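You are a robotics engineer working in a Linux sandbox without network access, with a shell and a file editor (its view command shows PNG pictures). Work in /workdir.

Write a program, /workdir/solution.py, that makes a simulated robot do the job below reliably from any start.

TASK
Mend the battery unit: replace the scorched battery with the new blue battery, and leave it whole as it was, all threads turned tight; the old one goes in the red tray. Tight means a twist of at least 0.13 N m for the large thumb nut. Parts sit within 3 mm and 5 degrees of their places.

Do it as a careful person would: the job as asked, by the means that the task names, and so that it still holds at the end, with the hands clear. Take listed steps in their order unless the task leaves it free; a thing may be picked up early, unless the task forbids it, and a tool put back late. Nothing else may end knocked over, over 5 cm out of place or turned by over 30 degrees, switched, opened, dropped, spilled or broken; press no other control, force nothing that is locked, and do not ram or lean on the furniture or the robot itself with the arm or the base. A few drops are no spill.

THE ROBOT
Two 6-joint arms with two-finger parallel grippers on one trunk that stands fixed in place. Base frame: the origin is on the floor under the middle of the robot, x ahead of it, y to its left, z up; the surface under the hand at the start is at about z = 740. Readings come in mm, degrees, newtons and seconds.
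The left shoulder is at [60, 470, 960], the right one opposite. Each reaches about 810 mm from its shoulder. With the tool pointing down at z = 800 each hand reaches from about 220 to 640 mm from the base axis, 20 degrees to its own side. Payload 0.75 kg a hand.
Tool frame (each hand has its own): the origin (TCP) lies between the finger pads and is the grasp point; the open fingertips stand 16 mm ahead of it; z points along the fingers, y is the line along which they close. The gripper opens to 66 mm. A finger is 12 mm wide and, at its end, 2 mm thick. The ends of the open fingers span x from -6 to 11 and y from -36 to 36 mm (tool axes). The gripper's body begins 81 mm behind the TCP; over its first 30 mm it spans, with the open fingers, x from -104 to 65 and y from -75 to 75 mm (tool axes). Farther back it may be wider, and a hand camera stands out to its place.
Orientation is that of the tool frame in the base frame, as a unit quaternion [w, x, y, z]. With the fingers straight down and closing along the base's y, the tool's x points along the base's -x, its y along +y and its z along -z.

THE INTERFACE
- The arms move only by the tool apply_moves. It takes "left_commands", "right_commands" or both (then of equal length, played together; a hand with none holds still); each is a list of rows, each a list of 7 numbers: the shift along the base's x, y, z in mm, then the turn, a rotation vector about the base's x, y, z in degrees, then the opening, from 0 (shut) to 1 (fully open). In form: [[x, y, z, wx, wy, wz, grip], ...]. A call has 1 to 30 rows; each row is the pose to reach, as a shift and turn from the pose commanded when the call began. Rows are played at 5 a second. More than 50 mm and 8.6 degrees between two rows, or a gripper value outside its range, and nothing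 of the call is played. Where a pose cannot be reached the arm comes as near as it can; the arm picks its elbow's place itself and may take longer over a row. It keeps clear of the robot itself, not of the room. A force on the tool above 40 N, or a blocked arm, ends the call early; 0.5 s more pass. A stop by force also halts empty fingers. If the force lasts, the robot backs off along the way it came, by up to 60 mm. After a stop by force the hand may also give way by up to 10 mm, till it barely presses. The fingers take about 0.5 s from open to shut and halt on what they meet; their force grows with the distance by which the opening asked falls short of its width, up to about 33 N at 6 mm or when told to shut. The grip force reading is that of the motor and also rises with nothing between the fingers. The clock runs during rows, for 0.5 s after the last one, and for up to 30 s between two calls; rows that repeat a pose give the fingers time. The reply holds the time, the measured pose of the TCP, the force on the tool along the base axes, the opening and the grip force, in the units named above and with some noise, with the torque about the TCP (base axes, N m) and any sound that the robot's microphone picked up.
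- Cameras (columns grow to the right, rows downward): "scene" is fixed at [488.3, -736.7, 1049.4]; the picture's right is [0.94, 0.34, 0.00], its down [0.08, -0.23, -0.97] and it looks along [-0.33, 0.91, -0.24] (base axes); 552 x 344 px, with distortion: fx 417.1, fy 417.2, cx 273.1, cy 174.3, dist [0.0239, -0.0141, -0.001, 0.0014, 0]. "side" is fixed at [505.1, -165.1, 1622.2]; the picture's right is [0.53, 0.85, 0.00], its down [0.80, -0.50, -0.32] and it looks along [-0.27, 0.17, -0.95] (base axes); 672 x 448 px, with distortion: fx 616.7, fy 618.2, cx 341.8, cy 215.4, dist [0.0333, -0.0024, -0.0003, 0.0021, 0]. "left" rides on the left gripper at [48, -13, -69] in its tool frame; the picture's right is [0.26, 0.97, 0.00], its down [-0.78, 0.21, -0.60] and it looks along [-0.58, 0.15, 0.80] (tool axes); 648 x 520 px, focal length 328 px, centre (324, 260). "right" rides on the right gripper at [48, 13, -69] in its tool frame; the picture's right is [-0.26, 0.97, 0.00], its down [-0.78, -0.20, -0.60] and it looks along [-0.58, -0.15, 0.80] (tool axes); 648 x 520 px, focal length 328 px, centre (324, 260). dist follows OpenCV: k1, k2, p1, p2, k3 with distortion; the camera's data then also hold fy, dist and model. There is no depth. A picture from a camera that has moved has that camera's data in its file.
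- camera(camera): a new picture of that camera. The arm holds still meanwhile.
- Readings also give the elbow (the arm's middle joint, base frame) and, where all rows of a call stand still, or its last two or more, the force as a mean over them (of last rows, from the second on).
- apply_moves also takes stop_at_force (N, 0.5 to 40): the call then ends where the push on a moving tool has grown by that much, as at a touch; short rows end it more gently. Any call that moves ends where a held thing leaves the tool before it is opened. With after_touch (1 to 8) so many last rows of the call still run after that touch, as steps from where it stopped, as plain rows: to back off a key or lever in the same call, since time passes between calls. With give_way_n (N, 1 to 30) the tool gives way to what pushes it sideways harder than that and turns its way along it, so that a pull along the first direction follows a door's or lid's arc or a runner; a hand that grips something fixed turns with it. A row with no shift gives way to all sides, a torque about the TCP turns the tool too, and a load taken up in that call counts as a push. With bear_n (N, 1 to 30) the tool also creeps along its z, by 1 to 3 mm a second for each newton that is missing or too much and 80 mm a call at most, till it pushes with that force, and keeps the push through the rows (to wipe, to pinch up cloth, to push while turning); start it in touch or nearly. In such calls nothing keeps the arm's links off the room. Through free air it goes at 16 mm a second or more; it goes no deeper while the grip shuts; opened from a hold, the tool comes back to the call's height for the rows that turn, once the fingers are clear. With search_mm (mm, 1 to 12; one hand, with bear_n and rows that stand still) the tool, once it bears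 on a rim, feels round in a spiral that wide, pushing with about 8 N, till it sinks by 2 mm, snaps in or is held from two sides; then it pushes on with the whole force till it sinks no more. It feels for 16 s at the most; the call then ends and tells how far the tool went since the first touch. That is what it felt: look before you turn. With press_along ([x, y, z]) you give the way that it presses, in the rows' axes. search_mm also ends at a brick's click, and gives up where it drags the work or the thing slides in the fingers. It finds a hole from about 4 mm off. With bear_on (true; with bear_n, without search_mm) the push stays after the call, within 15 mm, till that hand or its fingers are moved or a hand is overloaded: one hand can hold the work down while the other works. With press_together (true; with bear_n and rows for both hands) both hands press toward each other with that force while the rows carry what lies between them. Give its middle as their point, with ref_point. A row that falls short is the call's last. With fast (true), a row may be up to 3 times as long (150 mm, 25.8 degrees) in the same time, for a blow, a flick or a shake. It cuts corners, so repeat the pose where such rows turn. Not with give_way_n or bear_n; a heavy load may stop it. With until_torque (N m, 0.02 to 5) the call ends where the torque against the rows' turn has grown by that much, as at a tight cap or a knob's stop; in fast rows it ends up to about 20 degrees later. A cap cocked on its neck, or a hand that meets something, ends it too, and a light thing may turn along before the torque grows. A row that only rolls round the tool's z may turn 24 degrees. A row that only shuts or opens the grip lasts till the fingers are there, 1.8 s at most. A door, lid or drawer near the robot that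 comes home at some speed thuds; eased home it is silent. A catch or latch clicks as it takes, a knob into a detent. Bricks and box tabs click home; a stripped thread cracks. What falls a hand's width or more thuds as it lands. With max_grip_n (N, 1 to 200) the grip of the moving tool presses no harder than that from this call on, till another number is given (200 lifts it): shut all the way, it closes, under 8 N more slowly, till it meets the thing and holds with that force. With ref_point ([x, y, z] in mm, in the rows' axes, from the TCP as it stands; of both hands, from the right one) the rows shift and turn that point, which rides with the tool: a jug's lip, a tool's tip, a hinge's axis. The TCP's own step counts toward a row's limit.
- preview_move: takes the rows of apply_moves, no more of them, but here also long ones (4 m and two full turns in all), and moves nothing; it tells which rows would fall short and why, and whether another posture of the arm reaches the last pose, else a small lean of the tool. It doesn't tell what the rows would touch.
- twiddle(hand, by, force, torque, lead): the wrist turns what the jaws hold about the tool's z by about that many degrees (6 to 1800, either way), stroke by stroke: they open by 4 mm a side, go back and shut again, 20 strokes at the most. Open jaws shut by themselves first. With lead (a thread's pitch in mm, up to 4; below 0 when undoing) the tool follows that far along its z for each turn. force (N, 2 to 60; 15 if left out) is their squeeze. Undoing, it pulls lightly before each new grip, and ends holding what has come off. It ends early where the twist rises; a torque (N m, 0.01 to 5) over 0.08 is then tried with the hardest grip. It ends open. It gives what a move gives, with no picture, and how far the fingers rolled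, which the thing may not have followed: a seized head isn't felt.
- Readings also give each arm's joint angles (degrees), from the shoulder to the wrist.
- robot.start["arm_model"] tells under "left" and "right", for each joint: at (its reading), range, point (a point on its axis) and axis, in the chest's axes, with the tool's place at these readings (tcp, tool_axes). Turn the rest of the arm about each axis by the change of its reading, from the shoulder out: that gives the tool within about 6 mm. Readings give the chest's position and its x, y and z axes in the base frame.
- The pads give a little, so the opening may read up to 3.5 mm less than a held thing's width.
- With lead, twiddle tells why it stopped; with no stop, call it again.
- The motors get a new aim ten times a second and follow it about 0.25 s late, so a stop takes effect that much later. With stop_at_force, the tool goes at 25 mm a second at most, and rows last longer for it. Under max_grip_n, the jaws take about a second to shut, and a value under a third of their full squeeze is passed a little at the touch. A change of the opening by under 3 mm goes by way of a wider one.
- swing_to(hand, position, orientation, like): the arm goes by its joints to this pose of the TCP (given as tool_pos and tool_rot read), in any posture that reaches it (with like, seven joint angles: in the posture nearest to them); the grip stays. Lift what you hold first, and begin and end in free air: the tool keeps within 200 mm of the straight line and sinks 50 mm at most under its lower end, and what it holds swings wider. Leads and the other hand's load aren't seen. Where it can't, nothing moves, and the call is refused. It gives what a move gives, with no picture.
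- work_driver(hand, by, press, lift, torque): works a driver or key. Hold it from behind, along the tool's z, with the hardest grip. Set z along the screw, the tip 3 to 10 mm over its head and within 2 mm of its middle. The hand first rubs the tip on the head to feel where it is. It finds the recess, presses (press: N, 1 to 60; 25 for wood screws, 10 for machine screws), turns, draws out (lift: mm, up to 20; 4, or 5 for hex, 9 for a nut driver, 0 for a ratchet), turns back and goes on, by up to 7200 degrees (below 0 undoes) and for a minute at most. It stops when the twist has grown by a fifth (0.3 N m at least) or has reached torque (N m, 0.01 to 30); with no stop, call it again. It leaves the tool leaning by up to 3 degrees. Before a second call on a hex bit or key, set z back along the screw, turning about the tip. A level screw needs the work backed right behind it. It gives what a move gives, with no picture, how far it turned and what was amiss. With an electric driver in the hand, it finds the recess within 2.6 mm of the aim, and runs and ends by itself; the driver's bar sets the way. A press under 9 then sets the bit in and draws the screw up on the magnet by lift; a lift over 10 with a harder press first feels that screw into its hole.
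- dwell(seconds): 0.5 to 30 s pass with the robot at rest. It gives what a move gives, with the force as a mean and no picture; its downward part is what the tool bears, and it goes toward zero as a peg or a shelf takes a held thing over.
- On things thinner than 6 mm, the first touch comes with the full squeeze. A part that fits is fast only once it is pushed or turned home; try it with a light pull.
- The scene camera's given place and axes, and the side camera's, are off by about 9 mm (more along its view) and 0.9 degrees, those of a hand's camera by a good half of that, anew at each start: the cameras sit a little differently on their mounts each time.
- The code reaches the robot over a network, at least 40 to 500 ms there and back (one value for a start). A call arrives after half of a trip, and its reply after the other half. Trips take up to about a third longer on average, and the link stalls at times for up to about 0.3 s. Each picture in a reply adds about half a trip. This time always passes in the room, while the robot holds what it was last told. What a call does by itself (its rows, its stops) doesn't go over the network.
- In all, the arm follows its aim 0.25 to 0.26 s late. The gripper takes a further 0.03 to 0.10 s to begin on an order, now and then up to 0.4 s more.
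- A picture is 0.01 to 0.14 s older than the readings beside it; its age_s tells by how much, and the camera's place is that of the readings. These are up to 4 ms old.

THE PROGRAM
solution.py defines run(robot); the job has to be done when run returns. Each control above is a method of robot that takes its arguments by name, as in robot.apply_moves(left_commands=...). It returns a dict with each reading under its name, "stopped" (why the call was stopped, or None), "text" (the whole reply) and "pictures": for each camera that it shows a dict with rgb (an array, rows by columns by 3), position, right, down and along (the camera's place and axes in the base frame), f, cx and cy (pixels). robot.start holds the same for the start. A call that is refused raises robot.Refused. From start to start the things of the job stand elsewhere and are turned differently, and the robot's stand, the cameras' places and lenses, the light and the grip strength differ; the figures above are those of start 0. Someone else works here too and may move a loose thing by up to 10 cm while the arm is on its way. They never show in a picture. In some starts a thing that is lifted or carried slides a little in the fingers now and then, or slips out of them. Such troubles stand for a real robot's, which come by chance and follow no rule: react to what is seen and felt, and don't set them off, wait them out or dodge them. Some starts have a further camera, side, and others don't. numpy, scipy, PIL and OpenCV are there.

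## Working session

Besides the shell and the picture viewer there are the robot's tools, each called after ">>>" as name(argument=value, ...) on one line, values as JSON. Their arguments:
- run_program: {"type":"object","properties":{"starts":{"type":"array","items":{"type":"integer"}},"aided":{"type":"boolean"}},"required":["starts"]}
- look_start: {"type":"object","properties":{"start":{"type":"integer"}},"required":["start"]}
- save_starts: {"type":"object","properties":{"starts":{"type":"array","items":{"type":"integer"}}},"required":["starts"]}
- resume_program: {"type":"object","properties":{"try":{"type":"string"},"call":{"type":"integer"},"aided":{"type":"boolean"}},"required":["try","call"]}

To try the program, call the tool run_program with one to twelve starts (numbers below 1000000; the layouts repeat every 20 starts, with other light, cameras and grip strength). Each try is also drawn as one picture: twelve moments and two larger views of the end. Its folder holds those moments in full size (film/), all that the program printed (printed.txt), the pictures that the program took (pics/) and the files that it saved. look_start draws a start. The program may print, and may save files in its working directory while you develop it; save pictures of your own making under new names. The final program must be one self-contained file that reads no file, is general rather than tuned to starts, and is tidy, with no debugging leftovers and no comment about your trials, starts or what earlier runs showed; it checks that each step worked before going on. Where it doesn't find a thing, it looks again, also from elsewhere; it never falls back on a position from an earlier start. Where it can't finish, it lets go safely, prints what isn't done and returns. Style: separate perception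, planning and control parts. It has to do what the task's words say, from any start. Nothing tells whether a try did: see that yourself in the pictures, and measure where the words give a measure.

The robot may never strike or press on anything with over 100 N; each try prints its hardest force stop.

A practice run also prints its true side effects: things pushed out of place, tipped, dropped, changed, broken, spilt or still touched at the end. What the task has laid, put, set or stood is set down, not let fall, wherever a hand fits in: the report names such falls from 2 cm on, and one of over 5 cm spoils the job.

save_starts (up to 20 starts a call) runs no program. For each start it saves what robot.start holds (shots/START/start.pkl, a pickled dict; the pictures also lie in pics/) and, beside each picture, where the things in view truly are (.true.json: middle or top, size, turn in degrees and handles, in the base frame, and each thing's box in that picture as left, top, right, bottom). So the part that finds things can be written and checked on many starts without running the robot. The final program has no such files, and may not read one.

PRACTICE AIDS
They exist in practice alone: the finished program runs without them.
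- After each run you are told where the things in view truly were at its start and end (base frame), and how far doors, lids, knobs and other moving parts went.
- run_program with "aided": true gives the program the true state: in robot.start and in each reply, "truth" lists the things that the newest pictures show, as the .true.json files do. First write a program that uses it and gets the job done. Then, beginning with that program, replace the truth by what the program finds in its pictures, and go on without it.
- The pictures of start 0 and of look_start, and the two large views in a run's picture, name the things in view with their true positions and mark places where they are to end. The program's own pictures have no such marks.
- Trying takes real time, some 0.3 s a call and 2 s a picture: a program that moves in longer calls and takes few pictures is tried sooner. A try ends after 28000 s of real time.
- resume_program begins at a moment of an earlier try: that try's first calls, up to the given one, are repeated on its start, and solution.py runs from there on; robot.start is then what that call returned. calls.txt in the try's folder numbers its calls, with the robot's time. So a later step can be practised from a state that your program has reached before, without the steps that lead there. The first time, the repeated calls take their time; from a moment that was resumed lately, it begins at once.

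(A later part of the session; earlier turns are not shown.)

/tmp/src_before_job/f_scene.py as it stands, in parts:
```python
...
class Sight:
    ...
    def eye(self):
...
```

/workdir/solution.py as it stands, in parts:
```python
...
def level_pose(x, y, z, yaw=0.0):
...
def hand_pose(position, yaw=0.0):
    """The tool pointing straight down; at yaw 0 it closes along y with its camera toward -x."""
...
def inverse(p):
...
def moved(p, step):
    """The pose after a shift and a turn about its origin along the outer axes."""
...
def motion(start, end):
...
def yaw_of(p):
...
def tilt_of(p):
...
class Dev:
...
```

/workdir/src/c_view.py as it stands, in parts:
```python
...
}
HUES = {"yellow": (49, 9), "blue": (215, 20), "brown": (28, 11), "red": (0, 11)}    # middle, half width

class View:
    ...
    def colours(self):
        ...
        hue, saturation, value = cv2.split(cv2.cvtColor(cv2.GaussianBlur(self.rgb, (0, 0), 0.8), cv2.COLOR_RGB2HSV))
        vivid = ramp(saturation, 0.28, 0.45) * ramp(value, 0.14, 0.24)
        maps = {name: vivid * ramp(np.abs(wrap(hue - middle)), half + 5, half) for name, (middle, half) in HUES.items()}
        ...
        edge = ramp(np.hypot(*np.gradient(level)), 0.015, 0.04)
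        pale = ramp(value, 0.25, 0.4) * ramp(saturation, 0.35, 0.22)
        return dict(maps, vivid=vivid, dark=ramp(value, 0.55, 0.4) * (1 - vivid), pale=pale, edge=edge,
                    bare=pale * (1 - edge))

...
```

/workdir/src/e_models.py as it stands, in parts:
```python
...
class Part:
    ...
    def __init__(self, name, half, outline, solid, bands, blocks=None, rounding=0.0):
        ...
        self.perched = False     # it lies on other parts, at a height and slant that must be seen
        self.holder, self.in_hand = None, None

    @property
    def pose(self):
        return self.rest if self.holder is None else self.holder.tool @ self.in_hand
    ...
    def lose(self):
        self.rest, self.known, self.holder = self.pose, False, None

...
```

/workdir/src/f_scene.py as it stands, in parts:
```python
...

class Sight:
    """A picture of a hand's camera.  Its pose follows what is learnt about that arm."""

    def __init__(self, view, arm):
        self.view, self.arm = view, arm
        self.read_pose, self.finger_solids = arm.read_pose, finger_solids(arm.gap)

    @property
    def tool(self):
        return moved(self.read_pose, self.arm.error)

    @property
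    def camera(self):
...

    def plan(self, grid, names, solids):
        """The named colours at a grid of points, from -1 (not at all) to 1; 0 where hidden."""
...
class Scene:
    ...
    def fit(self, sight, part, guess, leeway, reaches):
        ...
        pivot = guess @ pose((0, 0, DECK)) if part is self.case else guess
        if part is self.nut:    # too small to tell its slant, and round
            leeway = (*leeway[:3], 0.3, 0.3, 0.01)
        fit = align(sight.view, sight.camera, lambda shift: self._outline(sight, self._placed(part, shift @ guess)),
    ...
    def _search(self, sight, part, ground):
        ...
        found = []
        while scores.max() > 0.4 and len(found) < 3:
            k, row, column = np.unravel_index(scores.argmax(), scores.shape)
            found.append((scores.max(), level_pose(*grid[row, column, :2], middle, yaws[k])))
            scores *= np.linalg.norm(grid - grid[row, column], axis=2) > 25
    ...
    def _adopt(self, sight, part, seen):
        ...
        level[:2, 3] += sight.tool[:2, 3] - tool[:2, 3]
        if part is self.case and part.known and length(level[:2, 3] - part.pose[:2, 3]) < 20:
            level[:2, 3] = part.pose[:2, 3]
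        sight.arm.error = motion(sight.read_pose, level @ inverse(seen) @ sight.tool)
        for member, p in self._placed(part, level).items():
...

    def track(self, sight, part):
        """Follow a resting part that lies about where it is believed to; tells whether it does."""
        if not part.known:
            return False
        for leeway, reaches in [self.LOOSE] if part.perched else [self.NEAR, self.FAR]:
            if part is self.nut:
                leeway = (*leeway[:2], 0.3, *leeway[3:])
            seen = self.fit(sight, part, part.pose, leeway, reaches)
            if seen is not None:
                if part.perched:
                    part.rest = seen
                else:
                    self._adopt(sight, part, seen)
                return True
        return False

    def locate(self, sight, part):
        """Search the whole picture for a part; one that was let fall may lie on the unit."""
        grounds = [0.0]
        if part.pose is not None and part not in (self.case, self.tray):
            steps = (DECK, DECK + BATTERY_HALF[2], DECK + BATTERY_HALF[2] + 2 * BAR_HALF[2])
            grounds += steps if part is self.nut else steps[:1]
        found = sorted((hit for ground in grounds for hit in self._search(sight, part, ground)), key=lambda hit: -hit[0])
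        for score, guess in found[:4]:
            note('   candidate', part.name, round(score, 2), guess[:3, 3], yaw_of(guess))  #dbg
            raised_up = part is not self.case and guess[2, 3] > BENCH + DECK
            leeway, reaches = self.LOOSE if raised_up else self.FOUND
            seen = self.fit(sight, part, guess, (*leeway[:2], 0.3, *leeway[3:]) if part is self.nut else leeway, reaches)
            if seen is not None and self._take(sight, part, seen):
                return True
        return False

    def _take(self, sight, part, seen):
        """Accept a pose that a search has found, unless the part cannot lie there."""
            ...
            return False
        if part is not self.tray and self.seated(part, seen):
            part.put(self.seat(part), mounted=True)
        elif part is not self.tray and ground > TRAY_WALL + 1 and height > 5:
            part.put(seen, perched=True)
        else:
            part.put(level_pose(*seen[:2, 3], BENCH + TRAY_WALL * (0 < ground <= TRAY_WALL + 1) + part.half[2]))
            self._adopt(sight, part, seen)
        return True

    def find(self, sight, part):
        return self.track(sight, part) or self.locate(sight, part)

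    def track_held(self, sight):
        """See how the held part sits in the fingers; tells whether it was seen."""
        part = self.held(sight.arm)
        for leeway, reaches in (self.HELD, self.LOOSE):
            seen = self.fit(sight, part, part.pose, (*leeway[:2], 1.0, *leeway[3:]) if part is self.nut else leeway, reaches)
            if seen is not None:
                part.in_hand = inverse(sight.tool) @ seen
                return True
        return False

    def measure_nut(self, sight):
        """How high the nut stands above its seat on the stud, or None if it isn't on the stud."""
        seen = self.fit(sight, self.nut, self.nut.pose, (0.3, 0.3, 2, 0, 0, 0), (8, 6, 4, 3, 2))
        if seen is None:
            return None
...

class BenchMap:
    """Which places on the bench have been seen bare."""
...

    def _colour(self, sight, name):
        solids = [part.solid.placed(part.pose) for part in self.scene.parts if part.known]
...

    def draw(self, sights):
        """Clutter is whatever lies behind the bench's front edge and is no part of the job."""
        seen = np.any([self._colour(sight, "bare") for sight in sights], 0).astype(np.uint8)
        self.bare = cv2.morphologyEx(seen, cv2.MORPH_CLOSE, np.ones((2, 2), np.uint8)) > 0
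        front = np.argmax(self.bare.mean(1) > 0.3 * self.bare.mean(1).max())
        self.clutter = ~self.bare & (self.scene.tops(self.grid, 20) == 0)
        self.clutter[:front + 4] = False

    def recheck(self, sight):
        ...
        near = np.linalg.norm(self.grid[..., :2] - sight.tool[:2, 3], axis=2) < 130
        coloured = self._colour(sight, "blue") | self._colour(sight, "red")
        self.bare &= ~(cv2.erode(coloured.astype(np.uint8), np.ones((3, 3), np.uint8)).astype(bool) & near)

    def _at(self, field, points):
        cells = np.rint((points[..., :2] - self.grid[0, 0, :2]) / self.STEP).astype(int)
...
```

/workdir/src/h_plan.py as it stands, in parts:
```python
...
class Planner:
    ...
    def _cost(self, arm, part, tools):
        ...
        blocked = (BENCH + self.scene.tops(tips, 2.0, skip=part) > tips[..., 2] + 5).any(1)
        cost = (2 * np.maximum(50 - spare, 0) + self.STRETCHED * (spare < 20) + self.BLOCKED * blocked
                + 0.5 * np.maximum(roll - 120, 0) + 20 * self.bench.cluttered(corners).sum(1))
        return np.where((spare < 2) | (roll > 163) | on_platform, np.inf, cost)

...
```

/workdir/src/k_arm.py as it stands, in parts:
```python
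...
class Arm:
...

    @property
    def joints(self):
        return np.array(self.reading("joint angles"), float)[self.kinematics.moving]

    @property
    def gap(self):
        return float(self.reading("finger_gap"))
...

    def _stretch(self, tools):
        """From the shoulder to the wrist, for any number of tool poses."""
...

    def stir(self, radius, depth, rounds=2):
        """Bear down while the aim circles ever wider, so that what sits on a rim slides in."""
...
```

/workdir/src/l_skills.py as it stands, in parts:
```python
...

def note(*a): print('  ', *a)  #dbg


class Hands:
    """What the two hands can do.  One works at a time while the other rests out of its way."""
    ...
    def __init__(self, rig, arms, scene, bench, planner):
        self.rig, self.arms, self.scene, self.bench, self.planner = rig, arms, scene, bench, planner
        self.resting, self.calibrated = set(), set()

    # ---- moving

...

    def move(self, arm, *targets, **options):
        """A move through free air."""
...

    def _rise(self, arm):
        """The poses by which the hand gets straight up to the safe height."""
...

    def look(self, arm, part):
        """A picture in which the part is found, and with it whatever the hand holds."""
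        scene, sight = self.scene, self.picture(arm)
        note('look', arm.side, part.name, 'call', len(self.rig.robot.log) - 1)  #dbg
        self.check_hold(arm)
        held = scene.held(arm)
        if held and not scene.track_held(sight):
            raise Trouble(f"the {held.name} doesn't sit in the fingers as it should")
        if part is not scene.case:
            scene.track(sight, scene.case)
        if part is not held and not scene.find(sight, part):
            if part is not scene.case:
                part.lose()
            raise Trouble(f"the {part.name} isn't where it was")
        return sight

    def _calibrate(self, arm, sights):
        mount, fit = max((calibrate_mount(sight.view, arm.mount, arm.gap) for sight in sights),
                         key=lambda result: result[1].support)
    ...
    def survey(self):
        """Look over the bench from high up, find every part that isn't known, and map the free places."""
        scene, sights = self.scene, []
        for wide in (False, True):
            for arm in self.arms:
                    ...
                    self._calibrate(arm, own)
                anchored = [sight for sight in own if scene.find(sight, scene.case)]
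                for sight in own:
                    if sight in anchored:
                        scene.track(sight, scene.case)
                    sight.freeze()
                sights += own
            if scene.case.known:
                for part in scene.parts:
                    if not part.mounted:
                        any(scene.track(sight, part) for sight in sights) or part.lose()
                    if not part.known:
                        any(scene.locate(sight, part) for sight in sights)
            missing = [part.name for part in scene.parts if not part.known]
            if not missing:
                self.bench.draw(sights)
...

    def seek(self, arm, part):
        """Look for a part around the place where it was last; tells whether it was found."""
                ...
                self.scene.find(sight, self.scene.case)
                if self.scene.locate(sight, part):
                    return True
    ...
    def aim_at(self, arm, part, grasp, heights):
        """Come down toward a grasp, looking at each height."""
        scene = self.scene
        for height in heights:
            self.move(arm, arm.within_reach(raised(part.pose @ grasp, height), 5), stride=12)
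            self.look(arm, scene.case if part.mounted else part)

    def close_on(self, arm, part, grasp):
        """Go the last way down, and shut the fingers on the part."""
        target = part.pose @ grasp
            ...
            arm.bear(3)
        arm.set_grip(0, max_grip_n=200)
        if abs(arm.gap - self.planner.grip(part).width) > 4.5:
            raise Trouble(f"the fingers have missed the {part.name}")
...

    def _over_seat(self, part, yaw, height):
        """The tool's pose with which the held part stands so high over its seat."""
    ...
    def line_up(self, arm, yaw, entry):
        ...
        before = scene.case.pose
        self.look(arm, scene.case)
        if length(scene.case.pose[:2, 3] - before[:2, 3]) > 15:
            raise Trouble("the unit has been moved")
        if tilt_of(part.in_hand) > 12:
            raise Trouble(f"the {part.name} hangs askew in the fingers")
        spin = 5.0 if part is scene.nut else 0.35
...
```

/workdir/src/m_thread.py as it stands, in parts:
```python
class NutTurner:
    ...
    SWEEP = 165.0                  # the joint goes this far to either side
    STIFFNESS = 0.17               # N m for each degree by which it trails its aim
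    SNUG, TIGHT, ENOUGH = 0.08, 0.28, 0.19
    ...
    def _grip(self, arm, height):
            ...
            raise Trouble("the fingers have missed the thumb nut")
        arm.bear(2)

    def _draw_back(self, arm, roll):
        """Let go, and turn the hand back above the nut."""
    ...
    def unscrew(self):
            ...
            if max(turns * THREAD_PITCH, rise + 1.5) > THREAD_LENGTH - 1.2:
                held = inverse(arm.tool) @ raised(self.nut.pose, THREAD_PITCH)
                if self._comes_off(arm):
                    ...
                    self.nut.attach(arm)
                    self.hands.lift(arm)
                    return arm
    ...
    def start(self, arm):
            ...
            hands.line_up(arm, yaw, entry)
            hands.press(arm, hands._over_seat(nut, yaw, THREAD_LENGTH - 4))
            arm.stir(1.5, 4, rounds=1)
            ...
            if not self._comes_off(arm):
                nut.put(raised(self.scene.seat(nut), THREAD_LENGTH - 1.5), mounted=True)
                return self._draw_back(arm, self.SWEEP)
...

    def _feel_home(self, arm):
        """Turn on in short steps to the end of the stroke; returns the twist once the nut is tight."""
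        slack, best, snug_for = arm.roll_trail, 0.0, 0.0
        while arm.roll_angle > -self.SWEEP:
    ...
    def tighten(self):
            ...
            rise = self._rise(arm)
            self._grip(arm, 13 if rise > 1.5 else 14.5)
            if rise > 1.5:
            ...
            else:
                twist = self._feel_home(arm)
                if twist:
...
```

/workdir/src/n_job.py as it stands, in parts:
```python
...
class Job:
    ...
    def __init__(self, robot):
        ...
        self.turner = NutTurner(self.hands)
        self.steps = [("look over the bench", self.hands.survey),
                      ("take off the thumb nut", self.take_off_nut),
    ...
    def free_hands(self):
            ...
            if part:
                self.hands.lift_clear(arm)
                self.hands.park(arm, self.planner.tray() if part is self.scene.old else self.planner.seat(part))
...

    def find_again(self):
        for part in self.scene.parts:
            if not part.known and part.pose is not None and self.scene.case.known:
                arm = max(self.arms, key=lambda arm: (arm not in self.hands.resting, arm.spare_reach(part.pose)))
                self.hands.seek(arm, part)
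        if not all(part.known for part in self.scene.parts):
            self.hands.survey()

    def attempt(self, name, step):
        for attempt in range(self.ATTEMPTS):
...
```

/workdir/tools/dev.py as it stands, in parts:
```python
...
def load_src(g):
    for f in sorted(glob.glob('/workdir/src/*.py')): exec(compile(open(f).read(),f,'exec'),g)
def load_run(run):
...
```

```bash
cd /workdir; cat > tools/ed.py <<'EOF'
def sub(f,a,b):
    f='/workdir/src/'+f if '/' not in f else f
    s=open(f).read(); assert s.count(a)==1,(f,a,s.count(a)); open(f,'w').write(s.replace(a,b))
def between(f,a,b,new):
    f='/workdir/src/'+f if '/' not in f else f
    s=open(f).read(); assert s.count(a)==1,(f,a,s.count(a)); i=s.index(a); j=s.index(b,i) if b else len(s); open(f,'w').write(s[:i]+new+s[j:])
EOF
cd tools; python3 - <<'EOF'
from ed import *
sub('e_models.py','self.rest, self.known, self.holder = self.pose, False, None','self.rest, self.known, self.mounted, self.holder = self.pose, False, False, None')
between('f_scene.py','class Sight:','    @property\n    def camera','''class Sight:
    """A picture of a hand's camera, with where the hand was."""

    def __init__(self, view, arm):
        self.view, self.arm = view, arm
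        self.read_pose, self.error, self.finger_solids = arm.read_pose, arm.error, finger_solids(arm.gap)

    @property
    def tool(self):
        return moved(self.read_pose, self.error)

''')
sub('f_scene.py','sight.arm.error = motion(','sight.error = sight.arm.error = motion(')
between('f_scene.py','    def draw(self, sights):','        front = ','''    def draw(self, sights):
        seen = np.any([self._colour(sight, "bare") for sight in sights], 0).astype(np.uint8)
        self.bare = cv2.morphologyEx(seen, cv2.MORPH_CLOSE, np.ones((3, 3), np.uint8)) > 0

    def mark_clutter(self):
        """Clutter is whatever lies behind the bench's front edge and is no part of the job."""
''')
sub('k_arm.py','''    def _stretch(''','''    @property
    def roll_trail(self):
        """How far the last joint's aim lies ahead of it, anticlockwise."""
        return self.roll_sense * (self.aim - self.joints)[5]

    def _stretch(''')
between('k_arm.py','    def stir(',None,'''    def stir(self, radius, depth, twist=0.0, rounds=2):
        """Bear down while the aim circles ever wider and twists, so that what sits on a rim slides in."""
        shares = np.arange(1, 8 * rounds + 1) / (8 * rounds)
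        angles = 2 * np.pi * rounds * shares
        spiral = np.c_[radius * np.cos(angles), radius * np.sin(angles), twist * np.sin(1.5 * angles)]
        spiral = np.r_[spiral * (0.4 + 0.6 * shares)[:, None], np.zeros((3, 3))]
        return self._play([self._bearing((x, y, -depth)) + roll * np.eye(6)[5] for x, y, roll in spiral])
''')
f='l_skills.py'
sub(f,'''

def note(*a): print('  ', *a)  #dbg
''','')
sub(f,'''        self.resting, self.calibrated = set(), set()
''','''        self.resting, self.calibrated = set(), set()
        self.surveyed = False
''')
between(f,'    def move(self','    def _rise','''    def press(self, arm, *targets, stride=2.0, wait=3, touching=True):
        """A slow move that may end in touch; returns why it was stopped, or None."""
        stopped = arm.travel(*targets, stride=stride, wait=wait, touching=touching)
        if stopped:
            note('stopped', stopped[:150], arm.gap)  #dbg
            arm.set_grip(arm.grip)
        self.check_hold(arm)
        return stopped

    def move(self, arm, *targets, stride=25.0, wait=3):
        """A move through free air."""
        stopped = self.press(arm, *targets, stride=stride, wait=wait, touching=False)
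        if stopped:
            raise Trouble(f"the {arm.side} arm was stopped ({stopped})")

''')
between(f,'    def look(self','    def _calibrate','''    def look(self, arm, part):
        """A picture in which the part is found; whatever the hand holds is followed as well."""
        scene, sight = self.scene, self.picture(arm)
        note('look', arm.side, part.name, 'call', len(self.rig.robot.log) - 1)  #dbg
        self.check_hold(arm)
        if scene.held(arm):
            scene.track_held(sight)
        if part is not scene.case:
            scene.track(sight, scene.case)
        if not part.holder and not scene.find(sight, part):
            if part is scene.case:
                self.surveyed = False
            else:
                part.lose()
            raise Trouble(f"the {part.name} isn't where it was")
        return sight

''')
between(f,'                anchored = [','    def seek(','''                anchored = [sight for sight in own if scene.find(sight, scene.case)]
                for sight in own:
                    if sight not in anchored:
                        sight.error = arm.error
                sights += own
                self.surveyed |= bool(anchored)
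            if self.surveyed:
                self.bench.draw(sights)
                if all([part.known or any(scene.locate(sight, part) for sight in sights) for part in scene.parts]):
                    return self.bench.mark_clutter()
        missing = [part for part in scene.parts if not part.known] or [scene.case]
        raise Trouble(f"the {missing[0].name} is nowhere to be seen")

''')
sub(f,'''        scene, sights = self.scene, []
''','''        scene, sights, self.surveyed = self.scene, [], False
''')
sub(f,'''        self.look(arm, scene.case)
        if length(scene.case.pose[:2, 3] - before[:2, 3]) > 15:''','''        self.look(arm, scene.case)
        if length(scene.case.pose[:2, 3] - before[:2, 3]) > 15:''')
sub(f,'''        if tilt_of(part.in_hand) > 12:
            raise Trouble(f"the {part.name} hangs askew in the fingers")''','''        if not part.sits_well:
            raise Trouble(f"the {part.name} hangs askew in the fingers")''')
between(f,'        scene, sight = self.scene, self.picture(arm)\n        part.lose()',None,'''        scene = self.scene
        seen = scene.fit(self.look(arm, scene.case), part, part.pose, *scene.HELD)
        note('seated', seen is not None and scene.off_seat(part, seen))  #dbg
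        if seen is None or not scene.seated(part, seen):
            part.lose()
            raise Trouble(f"the {part.name} isn't seated")
''')
s=open('/workdir/src/'+f).read().replace('_over_seat','over_seat'); open('/workdir/src/'+f,'w').write(s)
sub('e_models.py','''        self.holder, self.in_hand = None, None

''','''        self.holder, self.in_hand = None, None
        self.sits_well = False   # it was last seen about square in the fingers

''')
between('f_scene.py','    def track_held(','    def measure_nut','''    def track_held(self, sight):
        """See how the held part sits in the fingers."""
        part = self.held(sight.arm)
        for leeway, reaches in (self.HELD, self.LOOSE):
            seen = self.fit(sight, part, part.pose, (*leeway[:2], 1.0, *leeway[3:]) if part is self.nut else leeway, reaches)
            if seen is not None:
                part.in_hand = inverse(sight.tool) @ seen
                break
        part.sits_well = seen is not None and tilt_of(part.in_hand) < 12

''')
f='m_thread.py'
sub(f,'hands._over_seat','hands.over_seat')
sub(f,'''        arm.set_grip(0, max_grip_n=200)
''','''        slack = arm.roll_trail
        arm.set_grip(0, max_grip_n=200)
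''')
sub(f,'''        arm.bear(2)
''','''        arm.bear(2)
        return slack
''')
sub(f,'''    def _feel_home(self, arm):''','''    def _feel_home(self, arm, slack):''')
sub(f,'slack, best, snug_for = arm.roll_trail, 0.0, 0.0','best, snug_for = 0.0, 0.0')
sub(f,'''            self._grip(arm, 13 if''','''            slack = self._grip(arm, 13 if''')
sub(f,'self._feel_home(arm)','self._feel_home(arm, slack)')
between(f,'                held = inverse','                    self.hands.lift','''                over = arm.tool[2, 3] - self.scene.seat(self.nut)[2, 3] - self.FREE
                if self._comes_off(arm):
                    self.nut.put(level_pose(*arm.tool[:2, 3], arm.tool[2, 3] - over))
                    self.nut.attach(arm)
''')
sub(f,'''    STIFFNESS =''','''    FREE = THREAD_LENGTH - 0.5     # height above its seat at which the nut rests loose on the stud
    STIFFNESS =''')
sub(f,'THREAD_LENGTH - 4))','self.FREE - 3.5))')
sub(f,'THREAD_LENGTH - 1.5), m','self.FREE - THREAD_PITCH), m')
f='n_job.py'
sub(f,'self.hands.lift_clear(arm)','self.hands.lift(arm)')
between(f,'    def find_again','    def attempt','''    def find_again(self):
        hands = self.hands
        for part in self.scene.parts:
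            if hands.surveyed and not part.known and part.pose is not None:
                hands.seek(max(self.arms, key=lambda arm: arm.spare_reach(hand_pose(part.pose[:3, 3]))), part)
        if not (hands.surveyed and all(part.known for part in self.scene.parts)):
            hands.survey()

''')
sub(f,'''self.steps = [("look over the bench", self.hands.survey),''','''self.steps = [("look over the bench", self.find_again),''')
EOF
cat > build.py <<'EOF'
"""build.py [test file]: solution.py = src + debug helpers (+ test);  build.py final: src alone, without #dbg"""
import sys,glob,re
s=''.join(open(f).read() for f in sorted(glob.glob('/workdir/src/*.py')))
if sys.argv[1:]==['final']:
    s=''.join(l for l in s.splitlines(True) if '#dbg' not in l)
else:
    s+='\n\n'+open('/workdir/tests/debug.py').read()
    if sys.argv[1:]: s+='\n\n'+open(sys.argv[1]).read()
    s+='''

_run=run
def run(robot):
    import sys; sys.path.insert(0,'/workdir/tools')
    from rec import Rec
    np.set_printoptions(precision=2,suppress=True,linewidth=200)
    r=Rec(robot)
    try: _run(r)
    finally: r.save(); open('notes.txt','w').write('\\n'.join(NOTES)+'\\n')
'''
open('/workdir/solution.py','w').write(s)
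EOF
cat > ../tests/debug.py <<'EOF'
import pickle,builtins
NOTES=[]
def _fmt(a):
    if isinstance(a,(float,np.floating)): return '%.2f'%a
    if isinstance(a,tuple): return '('+' '.join(map(_fmt,a))+')'
    return str(a)
def note(*a): NOTES.append(' '.join(map(_fmt,a)))
def print(*a): note('!!',*a); builtins.print(*a)
_PK=('rest','known','mounted','perched','in_hand','sits_well'); _AK=('mount','error','sag','lead','aim','grip')
def snapshot(job):
    r=job.hands.rig.robot; h=job.hands
    S=dict(start={k:v for k,v in getattr(job,'first',r.start).items() if k!='pictures'},arms=[{k:getattr(a,k) for k in _AK} for a in job.arms],
        parts=[({k:getattr(p,k) for k in _PK},p.holder and p.holder.side) for p in job.scene.parts],bare=h.bench.bare,clutter=h.bench.clutter,
        resting=[a.side for a in h.resting],calibrated=[a.side for a in h.calibrated],surveyed=h.surveyed)
    pickle.dump(S,open('snap_%d.pkl'%(len(r.log)-1),'wb'))
def restore(robot,f):
    S=pickle.load(open(f,'rb')); now=robot.start; robot.start=S['start']; job=Job(robot); job.first=S['start']; h=job.hands; h.rig.readings=now
    A={a.side:a for a in job.arms}
    for a,d in zip(job.arms,S['arms']): a.__dict__.update(d)
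    for p,(d,s) in zip(job.scene.parts,S['parts']): p.__dict__.update(d); p.holder=A.get(s)
    h.bench.bare,h.bench.clutter,h.surveyed=S['bare'],S['clutter'],S['surveyed']; h.resting={A[s] for s in S['resting']}; h.calibrated={A[s] for s in S['calibrated']}
    return job
EOF
cat > ../tests/survey.py <<'EOF'
def run(robot):
    j=Job(robot); j.steps=j.steps[:1]; j.attempt(*j.steps[0]); snapshot(j)
    print([(p.name[:4],p.pose[:2,3].round(),round(yaw_of(p.pose))) for p in (j.scene.case,j.scene.new,j.scene.tray) if p.known])
EOF
cd ..; python3 tools/build.py tests/survey.py; python3 -c "import solution"; python3 -m pyflakes solution.py 2>/dev/null | head
```

```text
(no output)
```

>>> run_program(starts=[0], aided=true)

```text
start 0: the program ran to its end; ended at 27 s after 17 calls; force stops 0; side effects: none; picture: runs/020_start0/film.png
truly, at the start (base frame, mm): blue battery middle [415.0, 44.0, 763.0], turned -90.0 degrees; blue battery middle [423.0, 148.0, 749.0], turned -24.0 degrees; yellow clamp bar middle [415.0, 10.0, 778.0], turned -90.0 degrees; large thumb nut middle [415.0, 10.0, 789.0], turned -90.0 degrees; scorched battery middle [415.0, -24.0, 763.0], turned -90.0 degrees; red tray top [347.0, -196.0, 744.0], turned -94.0 degrees; battery unit case middle [415.0, 10.0, 765.0], turned -90.0 degrees; insulating tape middle [545.0, 90.0, 749.0], turned -90.0 degrees; small screw middle [599.0, 179.0, 756.0], turned 70.0 degrees; small screw middle [611.0, 222.0, 756.0], turned -24.0 degrees; steel parts dish middle [620.0, 200.0, 761.0], turned -90.0 degrees; small screw middle [631.0, 190.0, 756.0], turned 23.0 degrees; red tray middle [347.0, -196.0, 753.0], turned -94.0 degrees; tester's TEST key middle [574.0, 357.0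, 764.0], slid to -0.0 (shut 0.0, open 2.0); cell tester's contact clip middle [565.0, 383.0, 770.0], turned to -0.0 degrees (shut 0.0, open 100.0); cell tester middle [595.0, 380.0, 754.0], turned -96.0 degrees
truly, at the end (base frame, mm): blue battery middle [415.0, 44.0, 763.0], turned -90.0 degrees; blue battery middle [423.0, 148.0, 749.0], turned -24.0 degrees; yellow clamp bar middle [415.0, 10.0, 778.0], turned -90.0 degrees; large thumb nut middle [415.0, 10.0, 789.0], turned -90.0 degrees; scorched battery middle [415.0, -24.0, 763.0], turned -90.0 degrees; red tray top [347.0, -196.0, 744.0], turned -94.0 degrees; red tray middle [347.0, -196.0, 753.0], turned -94.0 degrees; cell tester's contact clip middle [565.0, 383.0, 770.0], turned to -0.0 degrees (shut 0.0, open 100.0); tester's TEST key middle [574.0, 357.0, 764.0], slid to -0.0 (shut 0.0, open 2.0); battery unit case middle [415.0, 10.0, 765.0], turned -90.0 degrees; cell tester middle [595.0, 380.0, 754.0], turned -96.0 degrees; parts bin middle [640.0, -50.0, 802.0], turned -90.0 degrees; red plug middle [451.0, -360.0, 746.0], turned -90.0 degrees; small circuit board middle [550.0, 520.0, 744.0], turned -83.0 degrees; small screw middle [611.0, 222.0, 756.0], turned -24.0 degrees; pencil middle [635.0, -195.0, 744.0], turned 8.0 degrees
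truly, parts that move: tester's TEST key slides from 0 (shut) to 2 (open) mm: -0 at the start, -0 to -0 on the way, -0 at the end; cell tester's contact clip turns from 0 (shut) to 100 (open) degrees: -0 at the start, -0 to -0 on the way, -0 at the end
[('case', array([424.,  16.]), 1), ('new ', array([423., 158.]), 68), ('red ', array([ 387., -184.]), -4)]
```

```bash
cd /workdir; cat runs/020_start0/notes.txt; python3 tools/mont.py view/a.jpg 3 0.6 $(ls runs/020_start0/pics/*.png | grep -v 000_ )
```

```text
== look over the bench 0 call 0 t 0.00
mount left 0.96 [-3.52 -1.21  1.72 -0.19  0.1   0.21]
   candidate case 0.42 [419.3  17.5 740. ] 0.00
    fit case 0.99 499 [ 1.71 -2.02 -0.61 -0.07  0.47  2.81] [0.42 0.37 1.02]
    fit case 0.93 428 [-2.64 -4.3   0.11 -0.06  0.41 -0.08] [0.23 0.44 1.08]
mount right 0.99 [ 4.87  1.59  6.57 -0.18 -0.18 -0.02]
    fit case 0.30 27 [-10.32   0.49  -0.06   0.31   0.07  -1.52] [1.68 1.13 2.81]
    fit case 1.00 110 [-23.94   3.18  -5.98   2.21   1.8   -1.72] [0.92 0.55 1.44]
    fit case 0.19 86 [-8.74  2.55  0.33  0.61  0.52 -1.17] [0.76 0.97 2.2 ]
    fit case 0.98 483 [-23.4    3.39  -0.59   1.42   2.15  -0.26] [0.4  0.47 1.11]
    fit case 0.15 53 [-8.04  3.33 -0.35  0.33 -0.1   4.28] [0.71 1.23 2.68]
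    fit case 0.98 280 [-22.2    3.82   3.21   1.9    2.13   0.21] [0.33 0.68 1.78]
   candidate red tray 0.60 [ 358.43 -166.98  753.  ] 0.00
    fit red tray 0.51 57 [ 17.45  -4.92 -14.9    0.26   1.99  -0.75] [2.63 4.62 6.08]
   candidate red tray 0.47 [ 367.43 -142.98  753.  ] 170.00
    fit red tray 0.44 53 [-11.34  18.05 -13.62   1.24  -2.16   8.07] [3.46 4.69 6.46]
   candidate red tray 0.41 [ 367.43 -190.98  753.  ] 100.00
    fit red tray 0.95 109 [ 20.34  13.13  36.8   -1.95  -0.76 -10.19] [2.42 1.7  3.9 ]
   candidate red tray 1.00 [ 357.15 -193.08  753.  ] 0.00
    fit red tray 0.97 229 [ 3.39  0.27  1.21 -1.63  4.46 -4.05] [0.86 0.66 2.09]
   candidate new battery 0.87 [424.43 163.02 749.5 ] 70.00
    fit new battery 0.91 113 [-0.32  0.35  1.99 -2.08  0.48 -1.79] [2.14 3.78 6.59]
   candidate new battery 0.52 [391.43 172.02 749.5 ] 70.00
    fit new battery 0.12 14 [ -0.39   0.11   0.95  -0.47  -0.76 -14.7 ] [ 4.45  6.56 12.81]
   candidate new battery 0.44 [451.43 154.02 749.5 ] 70.00
    fit new battery 0.22 30 [ 1.66  0.04 -0.67 -0.01 -0.09 -1.33] [ 3.75  6.37 10.9 ]
   candidate new battery 0.90 [425.3 155.5 749.5] 70.00
    fit new battery 0.93 121 [-0.97 -1.26 -2.07 -0.77  0.36 -1.81] [1.23 1.88 5.42]
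!! [('case', array([424.,  16.]), 1), ('new ', array([423., 158.]), 68), ('red ', array([ 387., -184.]), -4)]
```

View /workdir/view/a.jpg

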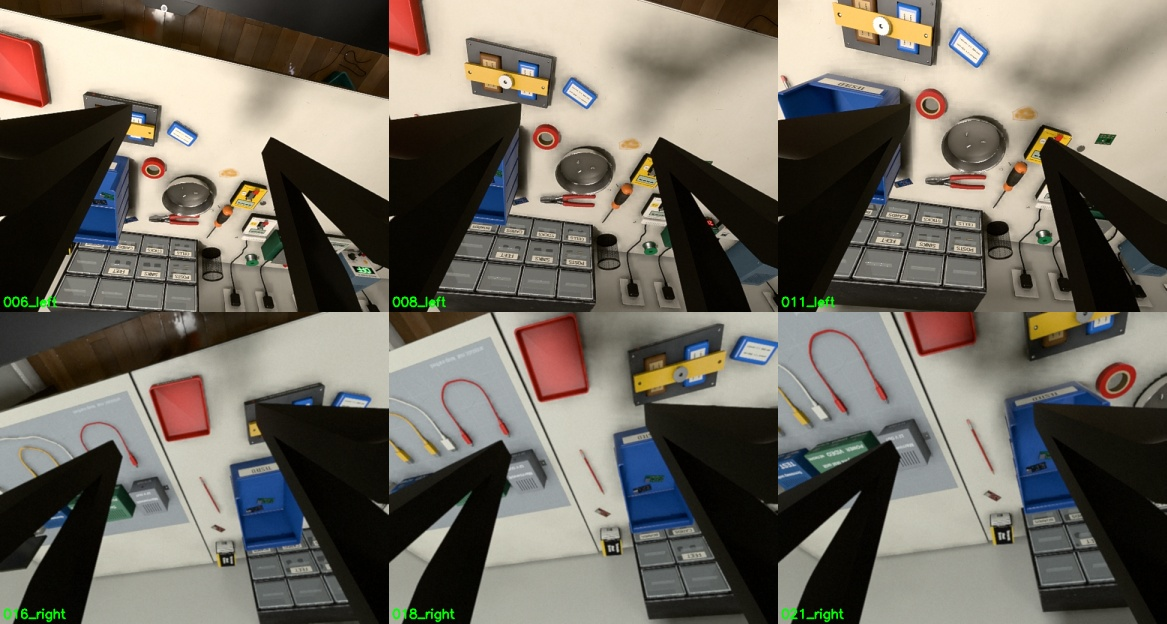

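```bash
cd /workdir; cat >> tools/dev.py <<'EOF'
class FakeRobot:
    class Refused(Exception): pass
    def __init__(s,start): s.start=start; s.log=[0]
def replay(g,run):
    """job, and sights of all pictures of a run (arm error zero, mounts from the last snapshot)"""
    L,P=load_run(run); job=g['Job'](FakeRobot(L[0][2])); A={a.side:a for a in job.arms}
    F=sorted(glob.glob(run+'/snap_*.pkl'),key=lambda f:int(f.split('_')[-1][:-4]))
    if F:
        for a,d in zip(job.arms,pickle.load(open(F[-1],'rb'))['arms']): a.mount=d['mount']
    S={}
    for i,c,p,last,t in P:
        job.hands.rig.readings=last; S[i]=g['Sight'](g['View'](p),A[c]); S[i].file=p['file']; S[i].truth=t
    return job,S,L
def overlay(g,job,sight,parts,im=None):
    im=cv2.imread(sight.file) if im is None else im
    for part in parts:
        o=job.scene._outline(sight,job.scene._placed(part,part.pose))
        for x,y in sight.view.project(g['carry'](g['inverse'](sight.camera),o.points)):
            if 0<=x<2000 and 0<=y<2000: cv2.circle(im,(int(x*16),int(y*16)),12,(0,255,0),-1,cv2.LINE_AA,4)
    return im
EOF
cat > /tmp/s2.py <<'EOF'
import sys; sys.path.insert(0,'/workdir/tools')
from dev import *
load_src(globals()); note=lambda *a:print(*a)
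job,S,L=replay(globals(),'runs/020_start0'); sc=job.scene; K=sorted(S)
s=S[K[1]]
grid=plan_grid((419,17),(130,130),3.0,BENCH+33)
pat=sc._pattern(sc.case,0,3.0); c=s.plan(grid,{n for n,_ in pat},[])
for n,m in pat:
    f=cv2.filter2D(c[n],-1,m,borderType=cv2.BORDER_CONSTANT); print(n,(m!=0).sum(),f[43,43],f.dtype)
hsv=cv2.cvtColor(s.view.rgb,cv2.COLOR_RGB2HSV)
for P in ((380,17,763),(395,-17,773),(419,-40,783)): print(s.view.sample(s.view.project(carry(inverse(s.camera),np.array([[P]],float))),hsv))
sc.locate(s,sc.case); s=S[K[3]]; sc.find(s,sc.case); s2=S[K[4]]; sc.find(s2,sc.case)
sc.tray.put(sc.case.pose@level_pose(-68,-206,13,-4))
ims=[]
for s in (s,s2):
    im=overlay(globals(),job,s,[sc.tray,sc.case]); ims.append(im[0:240,180:420])
mont(ims,'view/a.jpg',2,2.5)
EOF
python3 /tmp/s2.py
```

```text
yellow 380 0.79481 float32
brown 64 0.62232304 float32
brown 48 -0.12795764 float32
blue 64 0.5888001 float32
dark 718 -0.23946317 float32
dark 486 0.87448555 float32
[[[231.12   0.09   0.58]]]
[[[26.25  0.42  0.66]]]
[[[42.11  0.54  1.11]]]
   candidate case 0.42 [419.3  17.5 740. ] 0.0
    fit case 0.99 499 [ 1.71 -2.02 -0.61 -0.07  0.47  2.81] [0.42 0.37 1.02]
    fit case 0.3 27 [-10.32   0.51  -0.06   0.31   0.07  -1.61] [1.68 1.13 2.81]
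    fit case 1.0 93 [-23.89   3.23  -6.02   2.22   2.    -1.77] [0.94 0.55 1.44]
    fit case 0.2 86 [-8.74  2.55  0.34  0.61  0.52 -1.21] [0.76 0.97 2.2 ]
    fit case 0.98 496 [-23.41   3.37  -0.54   1.42   2.15  -0.3 ] [0.4  0.47 1.11]
```

View /workdir/view/a.jpg

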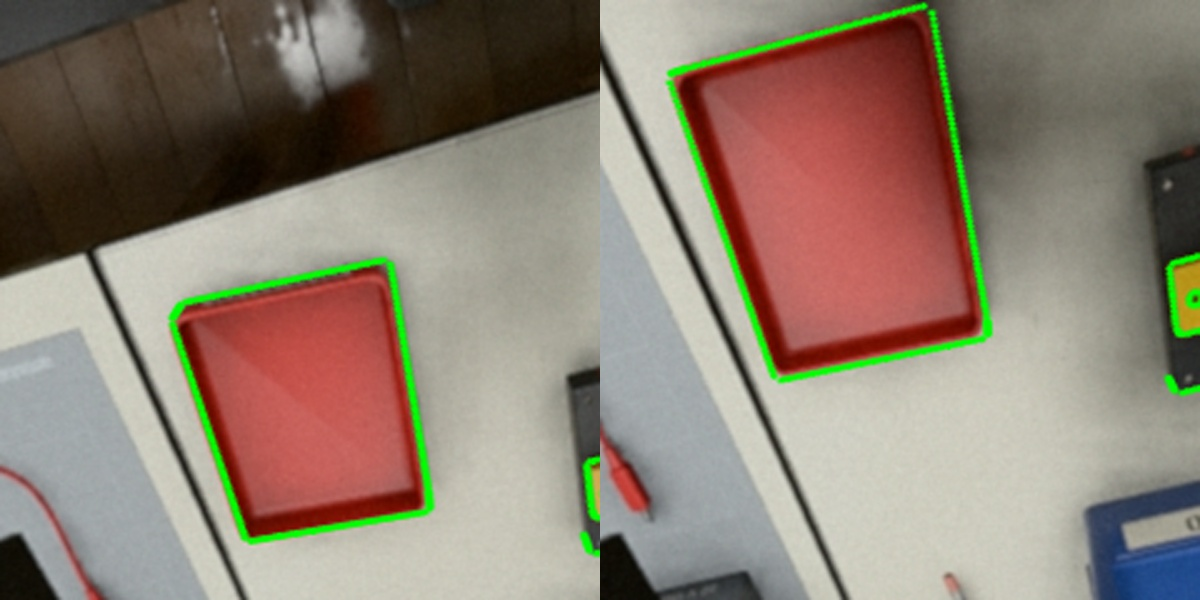

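```bash
cd /workdir/tools; python3 - <<'EOF'
from ed import *
sub('c_view.py','"brown": (28, 11)','"brown": (29, 12)')
sub('c_view.py','ramp(saturation, 0.28, 0.45)','ramp(saturation, 0.22, 0.38)')
sub('c_view.py','ramp(saturation, 0.35, 0.22)','ramp(saturation, 0.32, 0.2)')
sub('c_view.py','ramp(value, 0.55, 0.4)','ramp(value, 0.8, 0.6)')
f='f_scene.py'
sub(f,'''    def plan(self, grid''','''    def level(self, seen, z):
        """The level pose at height z that lies on the same line of sight as the seen one."""
        eye = self.camera[:3, 3]
        return level_pose(*(eye + (seen[:3, 3] - eye) * (z - eye[2]) / (seen[2, 3] - eye[2])), yaw_of(seen))

    def plan(self, grid''')
sub(f,'''too small to tell its slant, and round
            leeway = (*leeway[:3], 0.3, 0.3, 0.01)''','''round, and too small to tell its distance and slant well
            leeway = (*leeway[:2], 1.5, 0.3, 0.3, 0.01)''')
sub(f,'found.append((scores.max(), level_pose(*grid[row, column, :2], middle, yaws[k])))','found.append((scores.max(), sight, level_pose(*grid[row, column, :2], middle, yaws[k])))')
sub(f,'scores.max() > 0.4','scores.max() > 0.3')
sub(f,'part.pose[:2, 3]) < 20:','part.pose[:2, 3]) < 30:')
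between(f,'    def track(self','    def _take','''    def track(self, sight, part):
        """Follow a resting part that lies about where it is believed to; tells whether it does."""
        if not part.known:
            return False
        for leeway, reaches in [self.LOOSE] if part.perched else [self.NEAR, self.FAR]:
            seen = self.fit(sight, part, part.pose, leeway, reaches)
            if seen is None:
                continue
            if part in (self.nut, self.tray):    # their outlines tell too little about the arm
                part.rest = sight.level(seen, part.rest[2, 3])
            elif part.perched:
                part.rest = seen
            else:
                self._adopt(sight, part, seen)
            return True
        return False

    def locate(self, sights, part):
        """Search whole pictures for a part; one that was let fall may lie on the unit."""
        grounds = [0.0]
        if part.pose is not None and part not in (self.case, self.tray):
            steps = (DECK, DECK + BATTERY_HALF[2], DECK + BATTERY_HALF[2] + 2 * BAR_HALF[2])
            grounds += steps if part is self.nut else steps[:1]
        found = [hit for sight in sights for ground in grounds for hit in self._search(sight, part, ground)]
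        for score, sight, guess in sorted(found, key=lambda hit: -hit[0])[:5]:
            note('   candidate', part.name, round(score, 2), guess[:3, 3], yaw_of(guess))  #dbg
            seen = self.fit(sight, part, guess, *(self.LOOSE if guess[2, 3] > BENCH + DECK else self.FOUND))
            if seen is not None and self._take(sight, part, seen):
                return True
        return False

''')
between(f,'''        if part is not self.tray and self.seated''','    def measure_nut','''        if part is not self.tray and self.seated(part, seen):
            part.put(self.seat(part), mounted=True)
        elif ground > TRAY_WALL + 1 and height > 5:
            part.put(sight.level(seen, BENCH + ground + part.half[2]) if part is self.nut else seen, perched=True)
        else:
            floor = TRAY_WALL if 0 < ground <= TRAY_WALL + 1 else 0.0
            part.put(sight.level(seen, BENCH + floor + part.half[2]))
        return True

    def find(self, sight, part):
        return self.track(sight, part) or self.locate([sight], part)

    def track_held(self, sight):
        """See how the held part sits in the fingers."""
        part = self.held(sight.arm)
        for leeway, reaches in (self.HELD, self.LOOSE):
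            seen = self.fit(sight, part, part.pose, leeway, reaches)
            if seen is not None:
                if part is self.nut:
                    note('    nut z', (seen - part.pose)[2, 3])  #dbg
                    seen[:3, 3] = sight.level(seen, part.pose[2, 3])[:3, 3]
                part.in_hand = inverse(sight.tool) @ seen
                break
        part.sits_well = seen is not None and tilt_of(part.in_hand) < 12

''')
sub(f,'(0.3, 0.3, 2, 0, 0, 0)','(0.3, 0.3)')
f='l_skills.py'
sub(f,'any(scene.locate(sight, part) for sight in sights)','scene.locate(sights, part)')
sub(f,'self.scene.locate(sight, part)','self.scene.locate([sight], part)')
EOF
cat > /tmp/s2.py <<'EOF'
import sys,time; sys.path.insert(0,'/workdir/tools')
from dev import *
load_src(globals()); note=lambda *a:print(*a) if len(sys.argv)>2 else 0
job,S,L=replay(globals(),sys.argv[1]); sc=job.scene; K=sorted(S)[:6]; b=job.hands.bench; pl=job.planner
t=time.time(); sights=[]
for own in ([S[k] for k in K[:3]],[S[k] for k in K[3:]]):
    an=[]
    for s in own:
        if sc.find(s,sc.case): an.append(s)
    for s in own:
        if s not in an: s.error=s.arm.error
    sights+=own
print(time.time()-t); b.draw(sights); print([p.known or sc.locate(sights,p) for p in sc.parts]); b.mark_clutter(); print(time.time()-t)
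for p in (sc.new,sc.tray): print(p.name,p.pose[:3,3]-sc.case.pose[:3,3],yaw_of(p.pose))
im=np.zeros((*b.bare.shape,3),np.uint8); im[b.bare]=230; im[b.clutter]=(60,60,160); im[sc.tops(b.grid)>0]=(160,100,40)
im=cv2.resize(im,None,fx=4,fy=4,interpolation=cv2.INTER_NEAREST)
def draw(p,part,c):
    q=carry(p,part.half*[(1,1,0),(1,-1,0),(-1,-1,0),(-1,1,0)])[:,:2]-b.grid[0,0,:2]; cv2.polylines(im,[q[:,::-1].astype(np.int32)],True,c,2)
for part in (sc.nut,sc.bar):
    t=time.time(); m=pl.choose(part,pl.parking(part,pl.seat(part))); print(part.name,m.cost,m.arm.side,m.goal[:3,3],time.time()-t); part.put(m.goal); draw(m.goal,part,(0,160,0))
for part,g in ((sc.old,pl.tray()),(sc.new,pl.seat(sc.new))):
    for _ in range(2):
        t=time.time(); m,r=pl.next_move(part,g); print(part.name,m.cost,m.arm.side,r,m.goal[:3,3],yaw_of(m.goal@m.grasp)+180,time.time()-t); part.put(m.goal); draw(m.goal,part,(0,120,255))
        if not r: break
cv2.imwrite('view/a.jpg',im[::-1,::-1])
EOF
cd ..; python3 /tmp/s2.py runs/020_start0
```

```text
1.3059051036834717
[True, True, True, True, True, True, True]
3.197460651397705
new battery [  1.51 138.03   9.5 ] 68.18362691943368
red tray [ -62.9  -209.03   13.  ] -4.120616441926169
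thumb nut 1178.642190869754 left [323.92 105.98 746.  ] 0.26033687591552734
clamp bar 221.58816065618848 left [373.92 215.98 745.  ] 0.22968196868896484
scorched battery 22.54946559556436 right False [ 361.01 -193.05  753.5 ] 175.8793835580738 0.0034241676330566406
new battery 64.86950166234465 left True [323.92   5.98 749.5 ] 278.18362691943366 0.15475058555603027
new battery 20.07019896998177 right False [424.54 -18.02 763.5 ] 181.04737803523838 0.0035674571990966797
```

View /workdir/view/a.jpg

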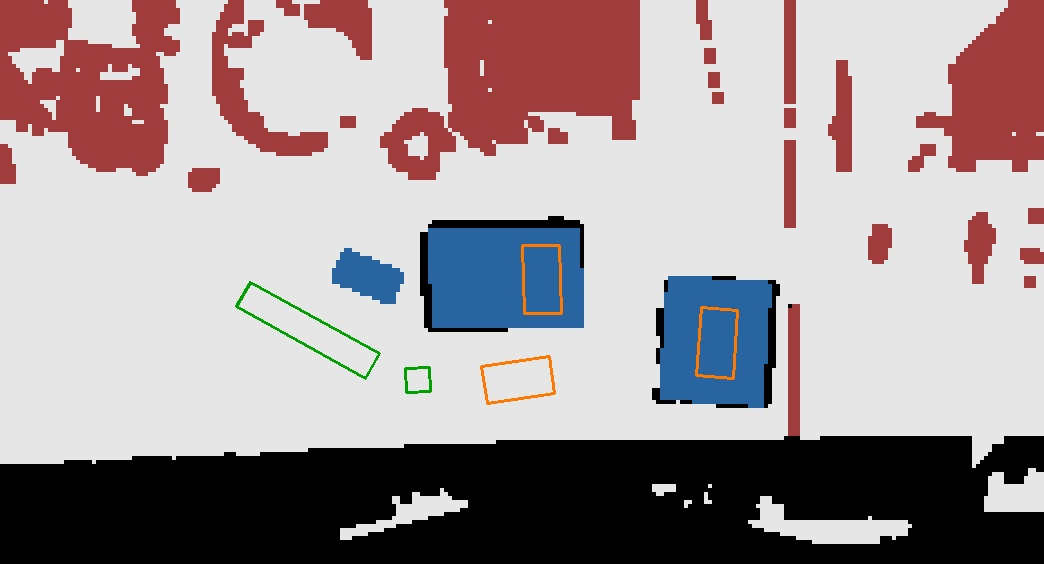

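```bash
cd /workdir/tools; python3 - <<'EOF'
from ed import *
f='f_scene.py'
between(f,'    def _colour(self','    def mark_clutter','''    def _colours(self, sight, *names):
        return sight.plan(self.grid, names, [part.solid.placed(part.pose) for part in self.scene.parts if part.known])

    def draw(self, sights):
        """Judge each place by the picture that shows it most from above."""
        bare = np.array([self._colours(sight, "bare")["bare"] for sight in sights])
        slant = np.array([np.linalg.norm(self.grid - sight.camera[:3, 3], axis=2) for sight in sights])
        bare = np.take_along_axis(bare, np.where(bare == 0, np.inf, slant).argmin(0)[None], 0)[0] > 0
        self.bare = large_patches(~large_patches(~bare, 4), 1000)

''')
sub(f,'''class BenchMap:''','''def large_patches(mask, cells):
    labels, sizes = cv2.connectedComponentsWithStats(mask.astype(np.uint8))[1:3]
    return mask & (sizes[labels, cv2.CC_STAT_AREA] >= cells)


class BenchMap:''')
between(f,'        coloured = self._colour','    def _at(','''        coloured = np.maximum(*self._colours(sight, "blue", "red").values()) > 0
        self.bare &= ~(large_patches(coloured, 12) & near)

''')
f='h_plan.py'
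sub(f,'''self.STRETCHED * (spare < 20) + self.BLOCKED * blocked''','''self.STRETCHED * (spare < 20) + self.BLOCKED * (blocked | (spare < 2))''')
sub(f,'(spare < 2) | (roll','(spare < -15) | (roll')
EOF
cd ..; python3 /tmp/s2.py runs/020_start0 | tail -5; python3 tools/build.py
```

```text
thumb nut 1180.1353534810082 left [313.92 105.98 746.  ] 0.22681331634521484
clamp bar 221.58816065618848 left [373.92 215.98 745.  ] 0.20948576927185059
scorched battery 24.18211883195352 right False [ 361.01 -193.05  753.5 ] 175.8793835580738 0.0033025741577148438
new battery 65.43373795950825 left True [313.92  15.98 749.5 ] 278.18362691943366 0.11064624786376953
new battery 20.27980946100307 right False [424.54 -18.02 763.5 ] 181.04737803523838 0.003421306610107422
```

>>> run_program(starts=[0], aided=true)

```text
start 0: the program ran to its end; ended at 712 s after 371 calls; force stops 0; side effects: none; picture: runs/021_start0/film.png
truly, at the start (base frame, mm): blue battery middle [415.0, 44.0, 763.0], turned -90.0 degrees; blue battery middle [423.0, 148.0, 749.0], turned -24.0 degrees; yellow clamp bar middle [415.0, 10.0, 778.0], turned -90.0 degrees; large thumb nut middle [415.0, 10.0, 789.0], turned -90.0 degrees; scorched battery middle [415.0, -24.0, 763.0], turned -90.0 degrees; red tray top [347.0, -196.0, 744.0], turned -94.0 degrees; battery unit case middle [415.0, 10.0, 765.0], turned -90.0 degrees; insulating tape middle [545.0, 90.0, 749.0], turned -90.0 degrees; small screw middle [599.0, 179.0, 756.0], turned 70.0 degrees; small screw middle [611.0, 222.0, 756.0], turned -24.0 degrees; steel parts dish middle [620.0, 200.0, 761.0], turned -90.0 degrees; small screw middle [631.0, 190.0, 756.0], turned 23.0 degrees; red tray middle [347.0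, -196.0, 753.0], turned -94.0 degrees; tester's TEST key middle [574.0, 357.0, 764.0], slid to -0.0 (shut 0.0, open 2.0); cell tester's contact clip middle [565.0, 383.0, 770.0], turned to -0.0 degrees (shut 0.0, open 100.0); cell tester middle [595.0, 380.0, 754.0], turned -96.0 degrees
truly, at the end (base frame, mm): blue battery middle [402.0, 59.0, 763.0], turned -91.0 degrees; blue battery middle [402.0, -9.0, 763.0], turned 90.0 degrees; yellow clamp bar middle [402.0, 25.0, 778.0], turned -91.0 degrees; large thumb nut middle [402.0, 25.0, 789.0], turned 154.0 degrees; scorched battery middle [347.0, -193.0, 753.0], turned -93.0 degrees; red tray top [347.0, -196.0, 744.0], turned -94.0 degrees; red lead middle [365.0, -410.0, 743.0]; red tray middle [347.0, -196.0, 753.0], turned -94.0 degrees; red plug middle [451.0, -360.0, 746.0], turned -90.0 degrees; red plug middle [451.0, -460.0, 746.0], turned -90.0 degrees; white plug middle [451.0, -512.0, 746.0], turned -90.0 degrees; cell tester's contact clip middle [565.0, 383.0, 770.0], turned to -0.0 degrees (shut 0.0, open 100.0); tester's TEST key middle [574.0, 357.0, 764.0], slid to -0.0 (shut 0.0, open 2.0); yellow plug middle [453.0, -564.0, 746.0], turned -90.0 degrees; cell tester middle [595.0, 380.0, 754.0], turned -96.0 degrees; battery unit case middle [402.0, 25.0, 765.0], turned -91.0 degrees
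truly, parts that move: tester's TEST key slides from 0 (shut) to 2 (open) mm: -0 at the start, -0 to -0 on the way, -0 at the end; cell tester's contact clip turns from 0 (shut) to 100 (open) degrees: -0 at the start, -0 to -0 on the way, -0 at the end
The thumb nut is tight at about 0.31 N m.
The battery unit is mended.
```

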